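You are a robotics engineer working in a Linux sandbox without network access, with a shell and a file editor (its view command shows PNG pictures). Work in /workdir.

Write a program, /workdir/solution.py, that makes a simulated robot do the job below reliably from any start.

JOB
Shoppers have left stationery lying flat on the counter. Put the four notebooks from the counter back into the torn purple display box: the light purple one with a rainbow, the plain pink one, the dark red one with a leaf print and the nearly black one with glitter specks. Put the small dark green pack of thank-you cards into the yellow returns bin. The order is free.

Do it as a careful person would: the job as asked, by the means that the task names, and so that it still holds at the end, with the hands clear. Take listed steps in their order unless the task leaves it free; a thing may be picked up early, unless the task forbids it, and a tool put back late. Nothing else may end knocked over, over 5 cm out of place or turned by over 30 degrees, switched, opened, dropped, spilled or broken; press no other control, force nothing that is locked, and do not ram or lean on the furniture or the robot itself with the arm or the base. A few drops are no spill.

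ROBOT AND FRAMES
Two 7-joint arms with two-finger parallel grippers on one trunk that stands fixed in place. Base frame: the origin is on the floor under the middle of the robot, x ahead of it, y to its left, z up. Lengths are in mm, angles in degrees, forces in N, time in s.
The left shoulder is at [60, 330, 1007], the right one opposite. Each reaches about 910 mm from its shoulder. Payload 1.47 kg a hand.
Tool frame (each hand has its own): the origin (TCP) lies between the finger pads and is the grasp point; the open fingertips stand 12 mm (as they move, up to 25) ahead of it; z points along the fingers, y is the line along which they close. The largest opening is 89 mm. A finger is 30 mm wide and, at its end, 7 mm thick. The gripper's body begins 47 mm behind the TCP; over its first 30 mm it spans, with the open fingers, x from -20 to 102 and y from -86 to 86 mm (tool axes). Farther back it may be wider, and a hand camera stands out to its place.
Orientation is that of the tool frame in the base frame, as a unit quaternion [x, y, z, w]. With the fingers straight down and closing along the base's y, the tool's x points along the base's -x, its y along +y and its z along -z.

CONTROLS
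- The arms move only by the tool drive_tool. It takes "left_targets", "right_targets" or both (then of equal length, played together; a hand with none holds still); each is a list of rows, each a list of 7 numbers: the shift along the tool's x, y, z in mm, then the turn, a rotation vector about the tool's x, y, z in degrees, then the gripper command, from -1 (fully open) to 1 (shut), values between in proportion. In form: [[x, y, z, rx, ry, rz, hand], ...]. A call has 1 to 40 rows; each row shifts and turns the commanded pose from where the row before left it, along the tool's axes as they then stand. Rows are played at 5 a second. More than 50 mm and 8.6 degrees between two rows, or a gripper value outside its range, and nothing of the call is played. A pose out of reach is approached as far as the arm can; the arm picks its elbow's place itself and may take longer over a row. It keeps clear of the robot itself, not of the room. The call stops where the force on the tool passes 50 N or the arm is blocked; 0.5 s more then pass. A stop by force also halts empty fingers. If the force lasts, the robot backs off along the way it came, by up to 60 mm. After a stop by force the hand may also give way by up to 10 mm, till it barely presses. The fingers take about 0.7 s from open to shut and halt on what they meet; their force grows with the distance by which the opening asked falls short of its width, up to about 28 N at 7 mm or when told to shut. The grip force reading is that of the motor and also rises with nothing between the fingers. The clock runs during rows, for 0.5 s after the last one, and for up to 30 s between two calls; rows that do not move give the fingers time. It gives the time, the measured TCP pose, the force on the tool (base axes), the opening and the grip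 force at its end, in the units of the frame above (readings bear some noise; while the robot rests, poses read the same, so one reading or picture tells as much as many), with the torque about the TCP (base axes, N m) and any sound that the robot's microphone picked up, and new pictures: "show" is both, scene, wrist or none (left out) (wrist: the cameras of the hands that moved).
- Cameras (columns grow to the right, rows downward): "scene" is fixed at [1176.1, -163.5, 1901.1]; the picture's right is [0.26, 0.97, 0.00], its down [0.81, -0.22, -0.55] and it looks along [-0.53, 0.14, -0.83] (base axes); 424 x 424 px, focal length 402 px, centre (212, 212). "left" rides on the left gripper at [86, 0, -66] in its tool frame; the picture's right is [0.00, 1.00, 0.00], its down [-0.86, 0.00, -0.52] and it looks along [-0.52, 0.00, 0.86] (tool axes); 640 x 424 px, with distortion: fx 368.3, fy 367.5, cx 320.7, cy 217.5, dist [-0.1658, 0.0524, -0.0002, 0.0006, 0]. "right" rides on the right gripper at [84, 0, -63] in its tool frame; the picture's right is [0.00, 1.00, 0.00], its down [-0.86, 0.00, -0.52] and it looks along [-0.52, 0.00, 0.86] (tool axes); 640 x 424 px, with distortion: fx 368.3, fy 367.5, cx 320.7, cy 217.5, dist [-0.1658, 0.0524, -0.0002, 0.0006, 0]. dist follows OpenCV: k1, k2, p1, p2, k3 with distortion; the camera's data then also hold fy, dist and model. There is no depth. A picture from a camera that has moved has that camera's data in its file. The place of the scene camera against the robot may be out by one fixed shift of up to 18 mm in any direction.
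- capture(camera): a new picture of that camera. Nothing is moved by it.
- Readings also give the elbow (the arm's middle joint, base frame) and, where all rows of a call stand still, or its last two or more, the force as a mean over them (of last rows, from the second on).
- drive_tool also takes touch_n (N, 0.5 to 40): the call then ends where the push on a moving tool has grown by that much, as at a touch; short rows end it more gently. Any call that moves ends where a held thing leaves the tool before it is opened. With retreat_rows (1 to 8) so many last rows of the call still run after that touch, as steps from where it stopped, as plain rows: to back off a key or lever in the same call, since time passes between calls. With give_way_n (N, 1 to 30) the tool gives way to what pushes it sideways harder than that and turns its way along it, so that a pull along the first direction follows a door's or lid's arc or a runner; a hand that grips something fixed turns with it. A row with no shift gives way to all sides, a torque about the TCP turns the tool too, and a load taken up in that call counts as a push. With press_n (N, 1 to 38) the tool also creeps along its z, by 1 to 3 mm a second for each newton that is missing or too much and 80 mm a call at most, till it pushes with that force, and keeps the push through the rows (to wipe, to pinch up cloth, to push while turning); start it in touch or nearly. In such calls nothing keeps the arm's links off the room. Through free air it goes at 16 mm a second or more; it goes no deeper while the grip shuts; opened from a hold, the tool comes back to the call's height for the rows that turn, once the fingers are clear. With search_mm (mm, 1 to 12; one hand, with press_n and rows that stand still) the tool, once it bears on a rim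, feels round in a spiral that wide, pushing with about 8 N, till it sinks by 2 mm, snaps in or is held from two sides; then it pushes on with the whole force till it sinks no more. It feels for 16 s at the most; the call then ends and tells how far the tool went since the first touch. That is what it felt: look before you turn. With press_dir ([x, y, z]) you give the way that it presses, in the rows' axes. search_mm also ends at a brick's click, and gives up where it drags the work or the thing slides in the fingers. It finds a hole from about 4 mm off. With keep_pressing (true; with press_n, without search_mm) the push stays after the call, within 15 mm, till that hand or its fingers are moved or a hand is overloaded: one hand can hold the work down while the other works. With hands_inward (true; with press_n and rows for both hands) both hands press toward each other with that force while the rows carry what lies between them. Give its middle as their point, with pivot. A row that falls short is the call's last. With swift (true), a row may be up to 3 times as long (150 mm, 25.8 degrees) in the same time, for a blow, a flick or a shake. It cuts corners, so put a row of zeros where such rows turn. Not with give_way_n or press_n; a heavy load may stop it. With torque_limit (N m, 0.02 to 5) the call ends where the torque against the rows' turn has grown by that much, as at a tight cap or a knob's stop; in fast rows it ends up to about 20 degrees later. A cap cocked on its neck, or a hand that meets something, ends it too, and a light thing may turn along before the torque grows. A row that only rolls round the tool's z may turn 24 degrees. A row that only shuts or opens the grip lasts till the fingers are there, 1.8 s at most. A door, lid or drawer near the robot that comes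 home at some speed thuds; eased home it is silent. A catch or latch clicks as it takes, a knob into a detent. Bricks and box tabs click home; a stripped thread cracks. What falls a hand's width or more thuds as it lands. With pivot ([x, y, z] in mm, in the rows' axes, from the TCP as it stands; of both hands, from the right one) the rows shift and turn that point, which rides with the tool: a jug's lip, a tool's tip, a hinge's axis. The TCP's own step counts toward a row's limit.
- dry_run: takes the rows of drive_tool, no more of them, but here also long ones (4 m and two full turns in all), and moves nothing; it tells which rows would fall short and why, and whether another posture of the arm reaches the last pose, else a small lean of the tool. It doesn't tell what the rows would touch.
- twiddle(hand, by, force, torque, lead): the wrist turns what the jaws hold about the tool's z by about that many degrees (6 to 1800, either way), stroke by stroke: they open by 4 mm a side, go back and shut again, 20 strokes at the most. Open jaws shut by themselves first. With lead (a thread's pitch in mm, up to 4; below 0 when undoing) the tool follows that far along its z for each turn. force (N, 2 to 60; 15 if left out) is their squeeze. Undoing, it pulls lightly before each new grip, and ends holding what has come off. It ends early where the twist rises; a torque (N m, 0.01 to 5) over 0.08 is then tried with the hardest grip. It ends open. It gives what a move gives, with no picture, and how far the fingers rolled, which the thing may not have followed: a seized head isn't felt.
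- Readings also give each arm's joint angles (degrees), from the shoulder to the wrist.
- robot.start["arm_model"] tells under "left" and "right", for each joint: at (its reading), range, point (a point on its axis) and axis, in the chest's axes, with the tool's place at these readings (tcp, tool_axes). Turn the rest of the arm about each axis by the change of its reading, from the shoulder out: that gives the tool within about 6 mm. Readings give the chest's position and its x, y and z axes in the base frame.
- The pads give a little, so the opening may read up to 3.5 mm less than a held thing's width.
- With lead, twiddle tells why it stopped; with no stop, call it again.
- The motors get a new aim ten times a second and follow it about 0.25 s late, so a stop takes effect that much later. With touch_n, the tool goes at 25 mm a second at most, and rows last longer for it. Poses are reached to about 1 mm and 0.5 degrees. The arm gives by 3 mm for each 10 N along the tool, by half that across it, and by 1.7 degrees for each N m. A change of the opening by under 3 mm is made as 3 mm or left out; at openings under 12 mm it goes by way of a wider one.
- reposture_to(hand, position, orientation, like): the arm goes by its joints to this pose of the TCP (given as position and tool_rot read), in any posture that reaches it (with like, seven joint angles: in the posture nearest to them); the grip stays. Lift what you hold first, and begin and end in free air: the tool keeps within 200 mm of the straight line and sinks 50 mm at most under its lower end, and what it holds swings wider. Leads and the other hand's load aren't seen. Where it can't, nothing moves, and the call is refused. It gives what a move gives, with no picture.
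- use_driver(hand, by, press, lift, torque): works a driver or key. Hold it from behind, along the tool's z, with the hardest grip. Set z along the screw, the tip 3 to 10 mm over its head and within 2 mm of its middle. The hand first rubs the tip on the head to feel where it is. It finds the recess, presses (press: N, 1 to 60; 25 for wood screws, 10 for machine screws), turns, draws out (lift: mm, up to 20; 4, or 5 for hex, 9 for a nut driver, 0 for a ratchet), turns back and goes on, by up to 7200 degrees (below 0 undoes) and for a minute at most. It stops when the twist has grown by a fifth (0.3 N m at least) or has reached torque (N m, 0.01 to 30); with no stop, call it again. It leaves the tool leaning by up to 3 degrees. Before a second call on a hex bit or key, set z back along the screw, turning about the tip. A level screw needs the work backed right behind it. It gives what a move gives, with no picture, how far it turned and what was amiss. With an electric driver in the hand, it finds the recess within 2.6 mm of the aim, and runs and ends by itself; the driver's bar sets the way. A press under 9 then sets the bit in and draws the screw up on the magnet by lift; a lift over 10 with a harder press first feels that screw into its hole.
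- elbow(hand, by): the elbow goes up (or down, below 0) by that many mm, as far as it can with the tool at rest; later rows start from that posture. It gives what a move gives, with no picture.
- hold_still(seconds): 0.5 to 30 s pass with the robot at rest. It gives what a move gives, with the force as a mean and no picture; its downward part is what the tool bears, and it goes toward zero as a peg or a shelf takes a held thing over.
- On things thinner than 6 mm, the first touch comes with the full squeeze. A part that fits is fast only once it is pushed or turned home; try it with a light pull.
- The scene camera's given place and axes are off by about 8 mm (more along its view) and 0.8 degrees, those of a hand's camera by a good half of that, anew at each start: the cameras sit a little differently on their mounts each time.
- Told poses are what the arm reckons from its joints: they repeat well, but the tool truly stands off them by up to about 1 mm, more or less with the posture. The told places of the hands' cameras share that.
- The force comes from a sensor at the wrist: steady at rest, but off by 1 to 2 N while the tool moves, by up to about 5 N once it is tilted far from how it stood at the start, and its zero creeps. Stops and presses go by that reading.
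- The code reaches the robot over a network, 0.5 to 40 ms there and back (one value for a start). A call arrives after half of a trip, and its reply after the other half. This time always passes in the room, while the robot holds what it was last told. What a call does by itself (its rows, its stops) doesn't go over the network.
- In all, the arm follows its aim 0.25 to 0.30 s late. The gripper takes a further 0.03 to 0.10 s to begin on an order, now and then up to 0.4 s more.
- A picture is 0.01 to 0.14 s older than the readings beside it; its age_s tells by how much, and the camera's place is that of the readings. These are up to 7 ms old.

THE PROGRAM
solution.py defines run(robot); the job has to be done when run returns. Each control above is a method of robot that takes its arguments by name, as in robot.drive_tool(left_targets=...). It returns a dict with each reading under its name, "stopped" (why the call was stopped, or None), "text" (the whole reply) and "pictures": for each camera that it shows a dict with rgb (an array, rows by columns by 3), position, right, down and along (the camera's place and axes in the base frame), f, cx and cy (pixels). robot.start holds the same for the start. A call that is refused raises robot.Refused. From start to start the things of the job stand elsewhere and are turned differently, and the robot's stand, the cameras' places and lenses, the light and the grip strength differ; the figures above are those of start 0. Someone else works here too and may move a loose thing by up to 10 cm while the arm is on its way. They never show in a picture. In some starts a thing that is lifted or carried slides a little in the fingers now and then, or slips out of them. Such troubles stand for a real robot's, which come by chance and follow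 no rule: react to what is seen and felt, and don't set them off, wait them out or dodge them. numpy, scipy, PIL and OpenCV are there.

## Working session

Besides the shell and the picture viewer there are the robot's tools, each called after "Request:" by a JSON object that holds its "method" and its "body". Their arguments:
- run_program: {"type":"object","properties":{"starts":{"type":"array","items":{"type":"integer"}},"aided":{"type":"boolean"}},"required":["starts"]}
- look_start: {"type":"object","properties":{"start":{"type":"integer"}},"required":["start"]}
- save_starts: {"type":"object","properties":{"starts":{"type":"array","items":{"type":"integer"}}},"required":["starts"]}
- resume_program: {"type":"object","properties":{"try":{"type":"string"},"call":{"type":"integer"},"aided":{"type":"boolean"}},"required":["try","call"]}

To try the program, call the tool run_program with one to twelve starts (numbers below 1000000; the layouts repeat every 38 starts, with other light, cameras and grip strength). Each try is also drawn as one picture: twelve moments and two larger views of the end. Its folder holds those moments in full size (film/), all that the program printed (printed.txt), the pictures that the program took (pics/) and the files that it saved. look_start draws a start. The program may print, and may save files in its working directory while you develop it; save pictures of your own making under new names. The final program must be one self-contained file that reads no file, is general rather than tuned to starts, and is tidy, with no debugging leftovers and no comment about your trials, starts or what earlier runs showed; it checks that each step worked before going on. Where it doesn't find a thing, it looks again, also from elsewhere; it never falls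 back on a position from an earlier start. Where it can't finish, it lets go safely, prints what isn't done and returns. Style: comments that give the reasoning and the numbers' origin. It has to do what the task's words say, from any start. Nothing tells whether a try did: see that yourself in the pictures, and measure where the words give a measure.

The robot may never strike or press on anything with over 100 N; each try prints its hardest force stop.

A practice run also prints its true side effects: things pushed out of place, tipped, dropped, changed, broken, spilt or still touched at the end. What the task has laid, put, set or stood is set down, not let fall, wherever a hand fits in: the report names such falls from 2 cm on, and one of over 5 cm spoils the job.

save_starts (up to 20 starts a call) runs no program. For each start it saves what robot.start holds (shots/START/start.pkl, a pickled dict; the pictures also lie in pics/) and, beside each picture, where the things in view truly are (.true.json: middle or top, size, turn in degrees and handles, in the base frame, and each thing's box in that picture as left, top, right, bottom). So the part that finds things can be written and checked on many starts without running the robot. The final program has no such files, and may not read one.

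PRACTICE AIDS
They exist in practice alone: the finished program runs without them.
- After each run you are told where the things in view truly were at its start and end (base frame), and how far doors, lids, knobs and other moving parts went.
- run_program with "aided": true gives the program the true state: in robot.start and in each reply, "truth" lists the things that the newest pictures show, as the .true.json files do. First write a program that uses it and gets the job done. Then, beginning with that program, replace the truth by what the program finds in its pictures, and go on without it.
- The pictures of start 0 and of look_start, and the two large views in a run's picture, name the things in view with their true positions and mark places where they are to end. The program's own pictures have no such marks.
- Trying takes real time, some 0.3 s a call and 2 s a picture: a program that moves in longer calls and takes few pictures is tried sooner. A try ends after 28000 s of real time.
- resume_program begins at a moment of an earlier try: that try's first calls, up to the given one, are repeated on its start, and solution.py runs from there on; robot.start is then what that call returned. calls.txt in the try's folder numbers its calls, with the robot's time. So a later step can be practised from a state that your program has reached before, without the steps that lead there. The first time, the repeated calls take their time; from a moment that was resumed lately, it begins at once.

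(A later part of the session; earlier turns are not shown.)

View /workdir/tmp/o.png

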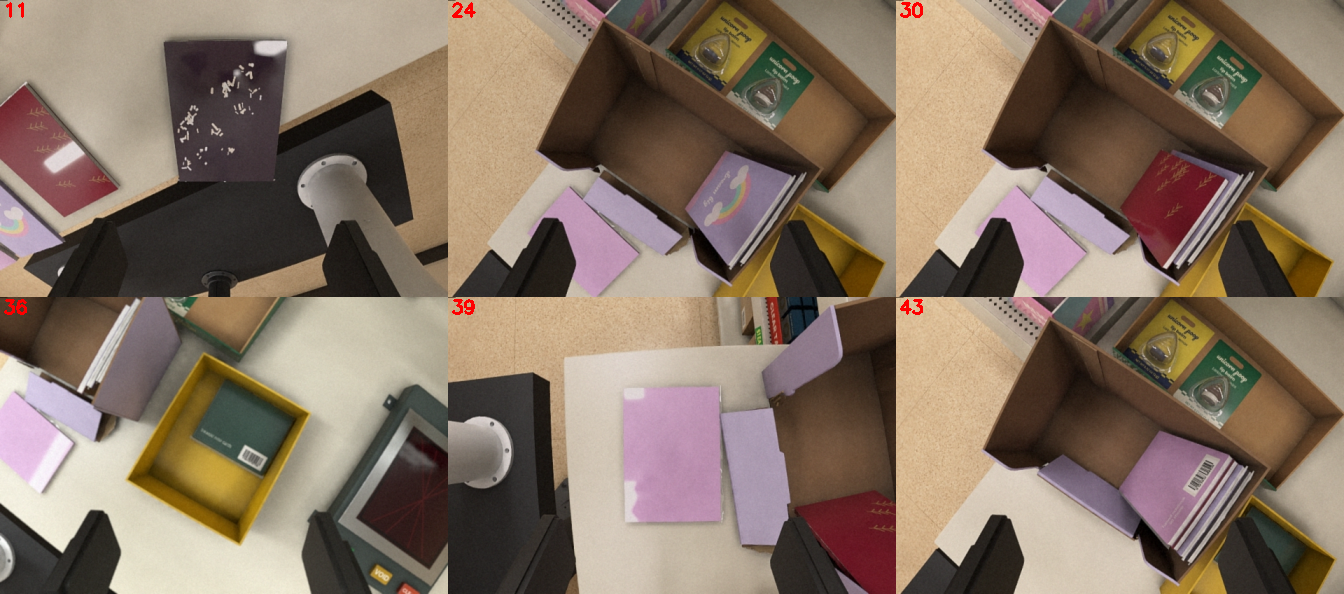

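```bash
cd /workdir && wc -l src/*.py && cat src/a_base.py src/b_vision.py
```

```text
  169 src/a_base.py
  414 src/b_vision.py
   78 src/c_kin.py
  124 src/d_space.py
  310 src/e_body.py
   72 src/f_lane.py
  196 src/g_plan.py
  471 src/h_job.py
 1834 total
"""Tidy a shop counter: four notebooks into their display box, a card pack into the returns bin.

Each of the five things is wider than the jaws open, so each is handled the way a person takes
a card off a table: slid by its cover till one end overhangs the counter's front edge, and
pinched there by its faces. A notebook is then stood in the box, leaning on a side wall; the
pack is laid flat in the bin. Every step starts from a fresh picture and is checked afterwards.

Lengths are in mm, angles in degrees, forces in N. A "place" is (x, y, yaw) on the counter.
"""
import contextlib
import copy
import itertools
import re
from dataclasses import dataclass, replace

import cv2
import numpy as np
from scipy import ndimage, sparse
from scipy.interpolate import interp1d
from scipy.sparse.csgraph import dijkstra
from scipy.spatial.transform import Rotation, Slerp

HANDS = ("left", "right")
UP = np.array([0.0, 0.0, 1.0])
OPEN = 88.8  # the widest opening
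TOP = 860.0  # height of the counter top


@dataclass(frozen=True)
class Flat:
    """A thing to put away. Its own x runs along its length."""
    name: str
    colour: str
    length: float
    width: float
    thick: float
    home: str

    # A notebook is pinched at a short edge, to be stood up; the pack at a long one, which leaves
    # the hand more room in the bin.
    @property
    def pinch_yaw(self):
        return 0.0 if self.home == "box" else 90.0

    @property
    def along(self):
        return self.length if self.home == "box" else self.width

    @property
    def across(self):
        return self.width if self.home == "box" else self.length


FLATS = (
    Flat("rainbow notebook", "lilac", 152, 108, 7, "box"),
    Flat("pink notebook", "pink", 152, 108, 7, "box"),
    Flat("leaf notebook", "red", 152, 108, 7, "box"),
    Flat("glitter notebook", "plum", 152, 108, 7, "box"),
    Flat("card pack", "green", 125, 105, 9.5, "bin"),
)

# The display box, measured from pictures. Its own x points from the torn front to the back
# wall; the side walls slope down to the front, where only a strip is left on either side.
BOX_X, BOX_Y = 74.0, 125.0  # half sizes, outside
BOX_BACK, BOX_FRONT = 165.0, 143.0  # heights
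BOX_GAP = 83.0  # half width of the torn opening
FLAP_REACH, FLAP_HIGH = 137.0, 28.0  # the torn flap lies on the counter before the opening
# The returns bin, likewise; its own x points from the low, labelled wall to the high one.
BIN_X, BIN_Y = 100.0, 84.0
BIN_BACK, BIN_FRONT = 84.0, 55.0
WALL = 3.0  # thickness of the walls and floors of both
TRAY = (435, 600), (-345, -35), (TOP, 925)  # behind the box; x, y and z in the counter's frame


class Trouble(Exception):
    """A step did not go as planned; the job carries on from a fresh look."""


class NoWay(Trouble):
    """No arm gets to where a step begins."""


class Dropped(Trouble):
    """The jaws have shut on nothing."""


def other(hand):
    return HANDS[hand == "left"]


# ---------------------------------------------------------------------------------- geometry

def unit(v):
    v = np.asarray(v, float)
    return v / np.linalg.norm(v)


def turn(axis, angle):
    return Rotation.from_rotvec(unit(axis) * np.radians(angle)).as_matrix()


def heading(yaw):
    return np.array([np.cos(np.radians(yaw)), np.sin(np.radians(yaw)), 0.0])


def bearing(v):
    return np.degrees(np.arctan2(v[1], v[0]))


def wrap(angle, period=360.0):
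    return (angle + period / 2) % period - period / 2


def axes(z, x):
    """The tool orientation with the fingers along z and the camera toward x."""
    z = unit(z)
    x = unit(x - z * np.dot(x, z))
    return np.column_stack([x, np.cross(z, x), z])


def from_place(place, points):
    """Points given in a place's own frame, in the base frame; a height is left as it is."""
    out = np.array(points, float)
    c, s = np.cos(np.radians(place[2])), np.sin(np.radians(place[2]))
    x, y = out[..., 0].copy(), out[..., 1].copy()
    out[..., 0], out[..., 1] = place[0] + c * x - s * y, place[1] + s * x + c * y
    return out


def into_place(place, points):
    out = np.array(points, float)
    out[..., :2] -= place[:2]
    return from_place((0, 0, -place[2]), out)


def combine(frame, place):
    """A place given in another place's frame, in the base frame."""
    return np.array([*from_place(frame, place[:2]), place[2] + frame[2]])


def relative(frame, place):
    return np.array([*into_place(frame, place[:2]), place[2] - frame[2]])


def lattice(*ranges):
    return np.stack(np.meshgrid(*ranges, indexing="ij"), -1).reshape(-1, len(ranges))


def ramp(value, zero, one):
    return np.clip((value - zero) / (one - zero), 0, 1)


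def climb(score, start, steps, rounds):
    """Pattern search for the highest score; the steps are halved each round."""
    best, top = np.array(start, float), score(np.array(start, float))
    steps = np.array(steps, float)
    for _ in range(rounds):
        for _ in range(25):
            before = top
            for move in np.concatenate([np.diag(steps), -np.diag(steps)]):
                value = score(best + move)
                if value > top:
                    best, top = best + move, value
            if top == before:
                break
        steps /= 2
    return best, top


# ------------------------------------------------------------------------------------ vision

PINKNESS = 0.015  # parts the pink cover from the lilac one
SHADE = 0.6  # how much darker, in logs, a cover is inside the box


class View:
    """One picture, with its colours taken relative to the counter top's."""

    def __init__(self, picture, mount, centres, radii, counter):
        """mount: how far the camera sits from its told place, along the picture's axes. The
        spheres cover the robot's own parts, which block the view."""
        self.cam = picture
        self.basis = np.array([picture[k] for k in ("right", "down", "along")], float)
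        self.eye = picture["position"] + mount @ self.basis
        self.on_hand = "dist" in picture
        rgb = cv2.GaussianBlur(picture["rgb"].astype(np.float32), (0, 0), 0.7)
        self.shape = rgb.shape[:2]
        self.seen = np.ones(self.shape, np.float32)
        depths = (centres - self.eye) @ self.basis[2]
        blur = 4 if self.on_hand else 22  # how far the camera's told place may be out
        for uv, depth, radius in zip(self.project(centres), depths, radii):
            if depth > radius + 25:
                cv2.circle(self.seen, uv.astype(int), int(self.cam["f"] * (radius + blur) / depth), 0, -1)
        logs = np.log(rgb + 4)
        logs -= self.counter_colour(logs, counter)
        self.colours = self.classify(logs[..., 1], logs[..., 0] - logs[..., 1],
                                     logs[..., 2] - logs[..., 1])
        self.logs, self.light = logs, np.log(rgb.max(2) + 4)
        self.colours["top"] = np.max([self.colours[name] for name in
                                      ("counter", *(flat.colour for flat in FLATS))], 0)

    def counter_colour(self, logs, counter):
        """The counter is the largest bright and nearly neutral surface; the floor is warmer."""
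        pixels = logs[::3, ::3][self.seen[::3, ::3] > 0]
        if counter is not None:
            strip = lattice(np.arange(10, 260, 8), np.arange(-1300, -10, 8), [TOP])
            values, seen = self.sample(logs, from_place(counter, strip))
            if seen.sum() > 150:
                pixels = values[seen > 0.99]
        warmth = pixels[:, 0] - pixels[:, 2]
        magenta = (pixels[:, 0] + pixels[:, 2]) / 2 - pixels[:, 1]
        plain = ((warmth > -0.15) & (warmth < 0.4) & (magenta > -0.11) & (magenta < 0.04)
                 & (pixels[:, 1] > np.percentile(pixels[:, 1], 95) - 0.4))
        if plain.sum() < 30:
            return np.median(pixels, axis=0)
        pixels, warmth = pixels[plain], warmth[plain]
        counts, edges = np.histogram(warmth, np.arange(-0.15, 0.41, 0.01))
        counts = ndimage.gaussian_filter1d(counts.astype(float), 2)
        mode = edges[np.argmax(counts * np.exp(-3 * np.maximum(edges[:-1], 0.1)))]
        return np.median(pixels[abs(warmth - mode) < 0.05], axis=0)

    @staticmethod
    def classify(light, red, blue):
        """How well each pixel fits each colour, 0 to 1, from log brightness and log ratios to
        green. The ramps lie between the values measured for the things and their neighbours."""
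        magenta = (red + blue) / 2
        pastel = ramp(magenta, 0.02, 0.09) * ramp(blue, 0.02, 0.1) * ramp(light, -0.7, -0.5)
        return {
            "counter": ramp(np.hypot(red, blue), 0.15, 0.06) * ramp(light, -0.45, -0.2),
            "lilac": pastel,
            "pink": pastel * ramp(red, 0.02, 0.1),
            "red": ramp(red - blue, 0.08, 0.3) * ramp(blue, -0.04, 0.05) * ramp(light, -0.1, -0.4),
            "plum": (ramp(light, -0.2, -0.6) * ramp(magenta, 0.03, 0.08)
                     * ramp(red - blue, 0.2, 0.08) * ramp(light, -1.9, -1.5)),
            "green": ramp(red, -0.06, -0.16) * ramp(light, -0.1, -0.4) * ramp(blue, -0.3, -0.18),
            "box outside": ramp(blue, 0.04, 0.14) * ramp(red - blue, -0.02, -0.08)
                           * ramp(magenta, 0.03, 0.08) * ramp(light, -1.4, -1.1),
            "box inside": (ramp(red, 0.08, 0.18) * ramp(blue, 0.0, -0.1) * ramp(blue, -0.75, -0.55)
                           * ramp(light, -0.35, -0.6)),
            "bin": ramp(blue, -0.45, -0.75) * ramp(red, 0.55, 0.4) * ramp(red, -0.05, 0.03),
            "pinkness": red - 0.4 * blue,
        }

    def project(self, points):
        """Pixel positions; points behind the camera or far outside the lens go off the picture."""
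        local = (np.asarray(points, float) - self.eye) @ self.basis.T
        depth = np.maximum(local[..., 2], 1.0)
        x, y = local[..., 0] / depth, local[..., 1] / depth
        if self.on_hand:
            k1, k2 = self.cam["dist"][:2]  # the tangential terms are below half a pixel
            r2 = np.minimum(x * x + y * y, 2.0)
            x, y = x * (1 + k1 * r2 + k2 * r2 * r2), y * (1 + k1 * r2 + k2 * r2 * r2)
        uv = np.stack([self.cam["cx"] + self.cam["f"] * x,
                       self.cam["cy"] + self.cam.get("fy", self.cam["f"]) * y], -1)
        uv[local[..., 2] < 1] = -8000
        return np.clip(uv, -8000, 8000)

    def sample(self, image, points):
        """The image's values at these points of the room, and whether each is in sight."""
        uv = self.project(points).astype(np.float32)
        shape = uv.shape[:-1]
        count = int(np.prod(shape))
        uv = np.resize(uv, (count // 1024 + 1, 1024, 2))  # remap limits the length of a side
        values = cv2.remap(image, uv, None, cv2.INTER_LINEAR).reshape(-1, *image.shape[2:])
        seen = cv2.remap(self.seen, uv, None, cv2.INTER_LINEAR).ravel()
        return values[:count].reshape(shape + image.shape[2:]), seen[:count].reshape(shape)

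    def without(self, hulls):
        """The same view with the hulls of these point sets taken as hidden."""
        view = copy.copy(self)
        view.seen = self.seen.copy()
        for points in hulls:
            points = points[(points - self.eye) @ self.basis[2] > 5]
            if len(points) > 2:
                cv2.fillConvexPoly(view.seen, cv2.convexHull(self.project(points).astype(np.int32)), 0)
        return view


# The outline of an open finger as its own camera sees it: straight pieces in the tool's frame,
# up the back, over the tip and down the pad. Fitted to pictures.
FINGER_OUTLINE = np.array([[(15, 53.5, -24), (15, 53.5, -6)], [(15, 52.5, -4), (15, 52.5, 9.5)],
                           [(15, 51.5, 11), (15, 46.8, 11)], [(12, 44.4, 10.4), (-12, 44.4, 10.4)],
                           [(-13.5, 44.4, 5.4), (-13.5, 44.4, -10.6)]])


def find_mount(views, position, rotation):
    """How far a hand's camera sits from where these views have it, going by where its black
    fingers show. They are fully open in all views; the tool's pose is that of the last one."""
    view, light = views[-1], np.max([view.light for view in views], 0)  # the brightest background
    mirror = np.array([(1, 1, 1), (1, -1, 1)])[:, None, None]
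    starts, ends = np.moveaxis(position + FINGER_OUTLINE * mirror @ rotation.T, 2, 0)
    points = np.linspace(starts, ends, 10)
    out = np.cross(points - view.eye, ends - starts) * mirror[..., 1]
    out /= np.linalg.norm(out, axis=-1, keepdims=True)

    def best(shifts, width):
        moved = points - (shifts @ view.basis)[:, None, None, None]
        contrast = sum(np.tanh(view.sample(light, moved + out * w)[0] - view.sample(light, moved - out * w)[0])
                       for w in (width, width / 2)).mean((1, 2, 3))
        return contrast.max(), shifts[np.argmax(contrast)]

    found = []
    for depth in np.arange(-20, 21, 4.0):  # the error is largest along the view
        _, shift = best(lattice(*[np.arange(-12, 13, 1.5)] * 2, [depth]), 1.8)
        found.append(best(shift + lattice(*[np.linspace(-2, 2, 9)] * 3), 0.7))
    _, shift = max(found, key=lambda f: f[0])
    return best(shift + lattice(*[np.linspace(-1, 1, 9)] * 3), 0.4)[1]


def edge_support(views, points, inward, width):
    """Per row of points along a line, how many have counter on the inner side and, on the outer
    side, neither counter nor a thing that lies on it."""
    total = 0
    for view in views:
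        inner, seen_in = view.sample(view.colours["counter"], points + inward * width)
        outer, seen_out = view.sample(view.colours["top"], points - inward * width)
        weight = 1.0 if view.on_hand else 0.2  # the scene camera is coarser and less well placed
        total = total + weight * (inner * (1 - outer) * seen_in * seen_out).sum(-1)
    return total


def counter_share(views, points):
    """For points on the counter's plane: 1 where the cameras that see them show counter."""
    values, seen = np.moveaxis([view.sample(view.colours["counter"], points) for view in views], 1, 0)
    return ramp((values * seen).sum(0) / np.maximum(seen.sum(0), 0.5), 0.5, 0.85)


def find_front(views):
    """A place on the counter's front edge, with x into the counter and y to the left, or None.
    First the tightest line with next to no counter before it, then where the colour changes."""
    def lines(offsets, yaw, pitch):
        points = lattice(offsets, np.arange(-1200, 800, pitch), [TOP]).reshape(len(offsets), -1, 3)
        return from_place((0, 0, yaw), points)

    offsets, yaws = np.arange(-100, 700, 10.0), np.arange(-75, 76, 2.5)
    masses = [counter_share(views, lines(offsets, yaw, 15)).sum(1) for yaw in yaws]
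    table = ndimage.correlate1d(masses, np.r_[np.full(22, -1.6), 0, np.linspace(1, 0, 22)])
    table[:, (offsets < 120) | (offsets > 480)] = 0  # inside the robot's stand, or out of its reach
    i, j = np.unravel_index(np.argmax(table), table.shape)
    line = offsets[j], yaws[i]
    for widths, steps in (((8, 14, 22), (8, 1.2)), ((2, 4, 8), (2, 0.3))):
        line, support = climb(lambda p: np.mean([edge_support(
            views, lines([p[0]], p[1], 5), heading(p[1]), w) for w in widths]), line, steps, 3)
    return combine((0, 0, line[1]), (line[0], 0, 0)) if support * 5 > 150 else None  # mm seen


def find_corner(views, front):
    """The counter's frame: the place of its front left corner, or None."""
    ends = np.arange(-500, 1100, 2.0)
    points = lattice(np.arange(5, 200, 5), ends, [TOP]).reshape(-1, len(ends), 3)
    points = from_place(front, points.transpose(1, 0, 2))
    support = np.mean([edge_support(views, points, heading(front[2] - 90), w) for w in (3, 7, 14)], 0)
    beyond = ndimage.correlate1d(counter_share(views, points[:, :30]).mean(1),
                                 np.r_[np.zeros(141), np.full(120, 1 / 120)], mode="constant")
    support *= ramp(beyond, 0.3, 0.1)  # no more counter from 20 to 260 mm on
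    return combine(front, (0, ends[np.argmax(support)], 0)) if support.max() * 5 > 30 else None


def front_edge(view, counter, near):
    """How far the front edge beside a point lies from where it is expected, in this picture."""
    along = into_place(counter, near[:2])[1] + np.arange(-220, 220, 3.0)
    shifts = np.arange(-20, 20.1, 0.5)
    points = lattice(shifts, along[along < -5], [TOP]).reshape(len(shifts), -1, 3)
    support = np.mean([edge_support([view], from_place(counter, points), heading(counter[2]), w)
                       for w in (1, 2, 4)], 0)
    return shifts[np.argmax(support)] if support.max() * 3 > 30 else None  # mm seen


def flat_fit(view, flat, place, bands, lift=0.0):
    """Per side, how clearly the cover's colour ends there; and the share of it that is seen."""
    half = np.array([flat.length, flat.width]) / 2
    normals = np.array([[1, 0], [0, 1], [-1, 0], [0, -1]])
    along = np.linspace(-0.92, 0.92, 24)[None, :, None] * normals[:, None, ::-1]
    rim = (normals[:, None] + along) * half
    shifts = np.outer([-1, 1], bands)[:, :, None, None, None] * normals[:, None]
    points = rim + shifts
    points = np.concatenate([points, np.full_like(points[..., :1], TOP + flat.thick + lift)], -1)
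    values, seen = view.sample(view.colours[flat.colour], from_place(place, points))
    seen = seen[0] * seen[1]
    return ((values[0] - values[1]) * seen).mean((0, 2)), seen.mean((0, 2))


def flat_cover(view, flat, place):
    """The share of the visible cover that has the thing's colour, and the visible share."""
    points = lattice(np.linspace(-0.45, 0.45, 14) * flat.length,
                     np.linspace(-0.45, 0.45, 10) * flat.width, [TOP + flat.thick])
    points = from_place(place, points)
    values, seen = view.sample(view.colours[flat.colour], points)
    tinted = values * seen > 0.5
    if flat.colour in ("lilac", "pink") and tinted.sum() > 5:
        pinkness = np.median(view.sample(view.colours["pinkness"], points)[0][tinted])
        if (pinkness > PINKNESS) != (flat.colour == "pink"):
            return 0.0, seen.mean()
    return (values * seen).sum() / max(seen.sum(), 1), seen.mean()


def find_flat(views, flat, counter, near=None, radius=170):
    """The place of a thing lying on the counter, or None."""
    pitch = 5.0
    if near is None:
        xs, ys = np.arange(-120, 620, pitch), np.arange(-1400, 120, pitch)
    else:
        centre = into_place(counter, near[:2])
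        xs, ys = (c + np.arange(-radius - 100, radius + 100, pitch) for c in centre)
    grid = from_place(counter, lattice(xs, ys, [TOP + flat.thick])).reshape(len(xs), len(ys), 3)
    tint, weight = 0, 0
    for view in views:
        values, seen = view.sample(view.colours[flat.colour], grid)
        tint, weight = tint + values * seen, weight + seen
    tint = (tint / np.maximum(weight, 1)).astype(np.float32)

    # Coarse: a rectangle of the cover's colour with other colours all round it.
    cells = lattice(*[np.arange(-23, 24) * pitch] * 2)
    yaws = np.arange(0, 180, 10.0)
    scores = []
    for yaw in yaws:
        out = (abs(into_place(np.array([0, 0, yaw]), cells)) - (flat.length / 2, flat.width / 2)).max(1)
        inner, ring = out < 0, (out >= 0) & (out < 20)
        kernel = (inner / inner.sum() - ring / ring.sum()).reshape(47, 47).astype(np.float32)
        scores.append(cv2.filter2D(tint, -1, kernel, borderType=cv2.BORDER_CONSTANT))
    best_yaw, best = np.argmax(scores, 0), np.max(scores, 0)
    best[(xs < -15)[:, None] | (ys > 15)[None]] = 0  # a thing's middle lies over the counter
    peaks = np.argwhere((best == ndimage.maximum_filter(best, 13)) & (best > 0.2))

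    # Fine: the four sides, in each picture on its own since each camera errs differently.
    found = []
    for i, j in sorted(peaks, key=lambda p: -best[p[0], p[1]])[:4]:
        for view in views:
            place = np.array([*grid[i, j, :2], counter[2] + yaws[best_yaw[i, j]]])
            if flat_cover(view, flat, place)[1] < 0.3:
                continue
            for bands, steps in (((3, 7, 12), (6, 6, 5)), ((1, 2, 4), (1.6, 1.6, 1.2))):
                place, _ = climb(lambda p: flat_fit(view, flat, p, bands)[0].sum(), place, steps, 3)
            sides, _ = flat_fit(view, flat, place, (3, 5))
            fixed = min(max(sides[0], sides[2]), max(sides[1], sides[3]))  # needs two adjacent sides
            if flat_cover(view, flat, place)[0] > 0.4 and fixed > 0.25:
                found.append((sides.mean() * (1.0 if view.on_hand else 0.75), place))
    if not found:
        return None
    quality, place = max(found, key=lambda f: f[0])
    return place if quality > 0.45 else None


def container_rim(kind):
    """The top edge of each wall, from its start to its end, going round anticlockwise."""
    if kind == "bin":
        x, y, back, front = BIN_X, BIN_Y, BIN_BACK, BIN_FRONT
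    else:
        x, y, back, front = BOX_X, BOX_Y, BOX_BACK, BOX_FRONT
    ring = [(-x, -y, front), (x, -y, back), (x, y, back), (-x, y, front)]
    ring = ring + ring[:1] if kind == "bin" else [(-x, -BOX_GAP, front), *ring, (-x, BOX_GAP, front)]
    return np.array(list(zip(ring, ring[1:]))) + UP * TOP


def container_faces(kind):
    """The corners of the floor, the walls and the flap; anticlockwise as seen from outside."""
    x, y = (BOX_X, BOX_Y) if kind == "box" else (BIN_X, BIN_Y)
    faces = [np.array([(-x, -y, WALL), (-x, y, WALL), (x, y, WALL), (x, -y, WALL)]) + UP * TOP]
    faces += [[(*a[:2], TOP), (*b[:2], TOP), b, a] for a, b in container_rim(kind)]
    if kind == "box":
        faces.append(np.array([(-FLAP_REACH, 76, 3), (-FLAP_REACH, -76, 3),
                               (-x - 10, -76, FLAP_HIGH), (-x - 10, 76, FLAP_HIGH)]) + UP * TOP)
    return np.array(faces, float)


def rim_contrast(view, kind, place, widths):
    """How much the colour changes across a container's rim, drawn at this place."""
    starts, ends = from_place(place, container_rim(kind)).transpose(1, 0, 2)
    points = np.linspace(starts, ends, 24)[1:-1]
    out = np.cross(points - view.eye, ends - starts)
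    out /= np.linalg.norm(out, axis=-1, keepdims=True)
    logs, seen = view.sample(view.logs, points + np.outer((1, -1), widths)[..., None, None, None] * out)
    change = np.tanh(2 * np.linalg.norm(logs[0] - logs[1], axis=-1)) * seen[0] * seen[1]
    return np.average(change.mean((0, 1)), weights=np.linalg.norm(ends - starts, axis=1))


class ContainerFit:
    """Scores places of the box or the bin by drawing it and comparing colours pixel by pixel."""

    def __init__(self, view, kind, scale, filled=False):
        self.view, self.scale = view, scale
        corners = container_faces(kind)
        self.names = ["box outside", "box inside"] if kind == "box" else ["bin"]
        self.normals = np.cross(corners[:, 1] - corners[:, 0], corners[:, 2] - corners[:, 1])
        self.middles = corners.mean(1)
        ahead = np.roll(corners, -1, 1)  # points along the sides too: the lens bends them
        self.outlines = np.stack([corners + (ahead - corners) * t for t in (0, 1 / 3, 2 / 3)], 2)
        self.outlines = self.outlines.reshape(len(corners), -1, 3)

        def shrink(image):
            return cv2.resize(image, None, fx=1 / scale, fy=1 / scale, interpolation=cv2.INTER_AREA)

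        self.seen = shrink(view.seen)
        # Other colours count against a place; inside, where things may stand, only the counter's does.
        against = [0.4] * len(self.names)
        if filled:
            against[-1] = 0.1 + 0.3 * view.colours["counter"]
        self.gain = np.array([0 * self.seen] + [shrink((view.colours[name] - cost) * view.seen)
                                                for name, cost in zip(self.names, against)])

    def draw(self, place):
        sight = into_place(place, self.view.eye) - self.middles
        outside = (sight * self.normals).sum(1) > 0
        uv = (self.view.project(from_place(place, self.outlines)) + 0.5) / self.scale - 0.5
        labels = np.zeros(self.seen.shape, np.uint8)
        if uv.min() > -1000:
            for i in np.argsort(outside, kind="stable"):  # outer faces hide inner ones
                label = 1 if outside[i] else len(self.names)
                cv2.fillPoly(labels, [np.round(uv[i] * 8).astype(np.int32)], label, shift=3)
        return labels

    def score(self, place):
        labels = self.draw(place)
        return sum(cv2.sumElems(cv2.bitwise_and(gain, gain, mask=(labels == i).view(np.uint8)))[0]
                   for i, gain in enumerate(self.gain) if i)

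    def match(self, place):
        """The share of the drawn pixels that have the right colour, and their number."""
        area = self.seen[self.draw(place) > 0].sum()
        return self.score(place) / max(area, 1) + 0.4, area * self.scale ** 2


def find_container(views, kind, counter, near=None):
    """The place of the box or the bin, or None: roughly by its colours, then by its rim."""
    tray = from_place(counter, lattice(*TRAY))  # as brown inside as the box
    masked = [view.without([tray] * (kind == "box")) for view in views]
    coarse = [ContainerFit(view, kind, 4, near is not None) for view in masked]
    if near is None:
        spots = from_place(counter, lattice(np.arange(100, 700, 25), np.arange(-1000, 0, 25)))
        yaws = counter[2] + np.arange(0, 360 if kind == "box" else 180, 30)
    else:
        spots = near[:2] + lattice(*[np.arange(-120, 121, 30)] * 2)
        yaws = near[2] + np.array([-25, 0, 25])
    # Only spots where a cloud of points inside the container shows its colours are drawn.
    cloud = lattice([-60, -20, 20, 60], [-60, -20, 20, 60], TOP + np.array([10, 40, 70]))
    points = np.c_[spots, np.zeros(len(spots))][:, None] + cloud
    votes = 0
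    for fit in coarse:
        values, seen = fit.view.sample(sum(fit.view.colours[name] for name in fit.names), points)
        votes = votes + ((values - 0.3) * seen).sum(1)
    starts = [np.array([*spot, yaw]) for spot in spots[np.argsort(-votes)[:25]] for yaw in yaws]

    def colours(place):
        return sum(fit.score(place) for fit in coarse)

    starts = sorted(starts, key=colours, reverse=True)[:6]
    place, _ = max((climb(colours, start, (16, 16, 8), 3) for start in starts), key=lambda r: r[1])
    if near is not None:
        starts = [place, near]
        if kind == "bin":  # which end is the low one shows only now
            starts += [climb(colours, place + (0, 0, flip), (8, 8, 4), 3)[0] for flip in (90, 180, 270)]
        found = []
        for start in starts:
            for widths, steps in (((3, 6), (4, 4, 2)), ((1.5, 3), (2, 2, 1))):
                start, rim = climb(lambda p: rim_contrast(views[0], kind, p, widths), start, steps, 3)
            found.append((rim + colours(start) / max(colours(place), 1), rim, start))
        _, rim, place = max(found, key=lambda f: f[0])
        if rim < 0.45:  # a true fit gives 0.65 and more, a false one about 0.3
            return None
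    shares, areas = np.array([fit.match(place) for fit in coarse]).T
    return place if areas.sum() > 1500 and shares @ areas / areas.sum() > 0.55 else None


def shows_inside(view, flat, home):
    """Whether a good piece of a thing's cover is to be seen inside its container."""
    fit = ContainerFit(view, flat.home, 1)
    inside = ndimage.binary_erosion(fit.draw(home) == len(fit.names), iterations=4) & (view.seen > 0)
    red, light, blue = view.logs[inside].T
    colours = view.classify(light + SHADE * (flat.home == "box"), red - light, blue - light)
    tinted = colours[flat.colour] > 0.5
    if flat.colour in ("lilac", "pink"):
        tinted &= (colours["pinkness"] > PINKNESS) == (flat.colour == "pink")
    pixel = np.linalg.norm(view.eye - (*home[:2], TOP + 50)) / view.cam["f"]
    return tinted.sum() * pixel ** 2 > 0.08 * flat.length * flat.width  # it is seen nearly edge-on


def container_hulls(kind, place):
    """Point sets whose hulls cover the container in a picture."""
    corners = container_faces(kind)
    parts = [corners] if kind == "bin" else [corners[:-1], corners[[0, -1]]]
    return [from_place(place, part.reshape(-1, 3) * (1.04, 1.03, 1)) for part in parts]
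```

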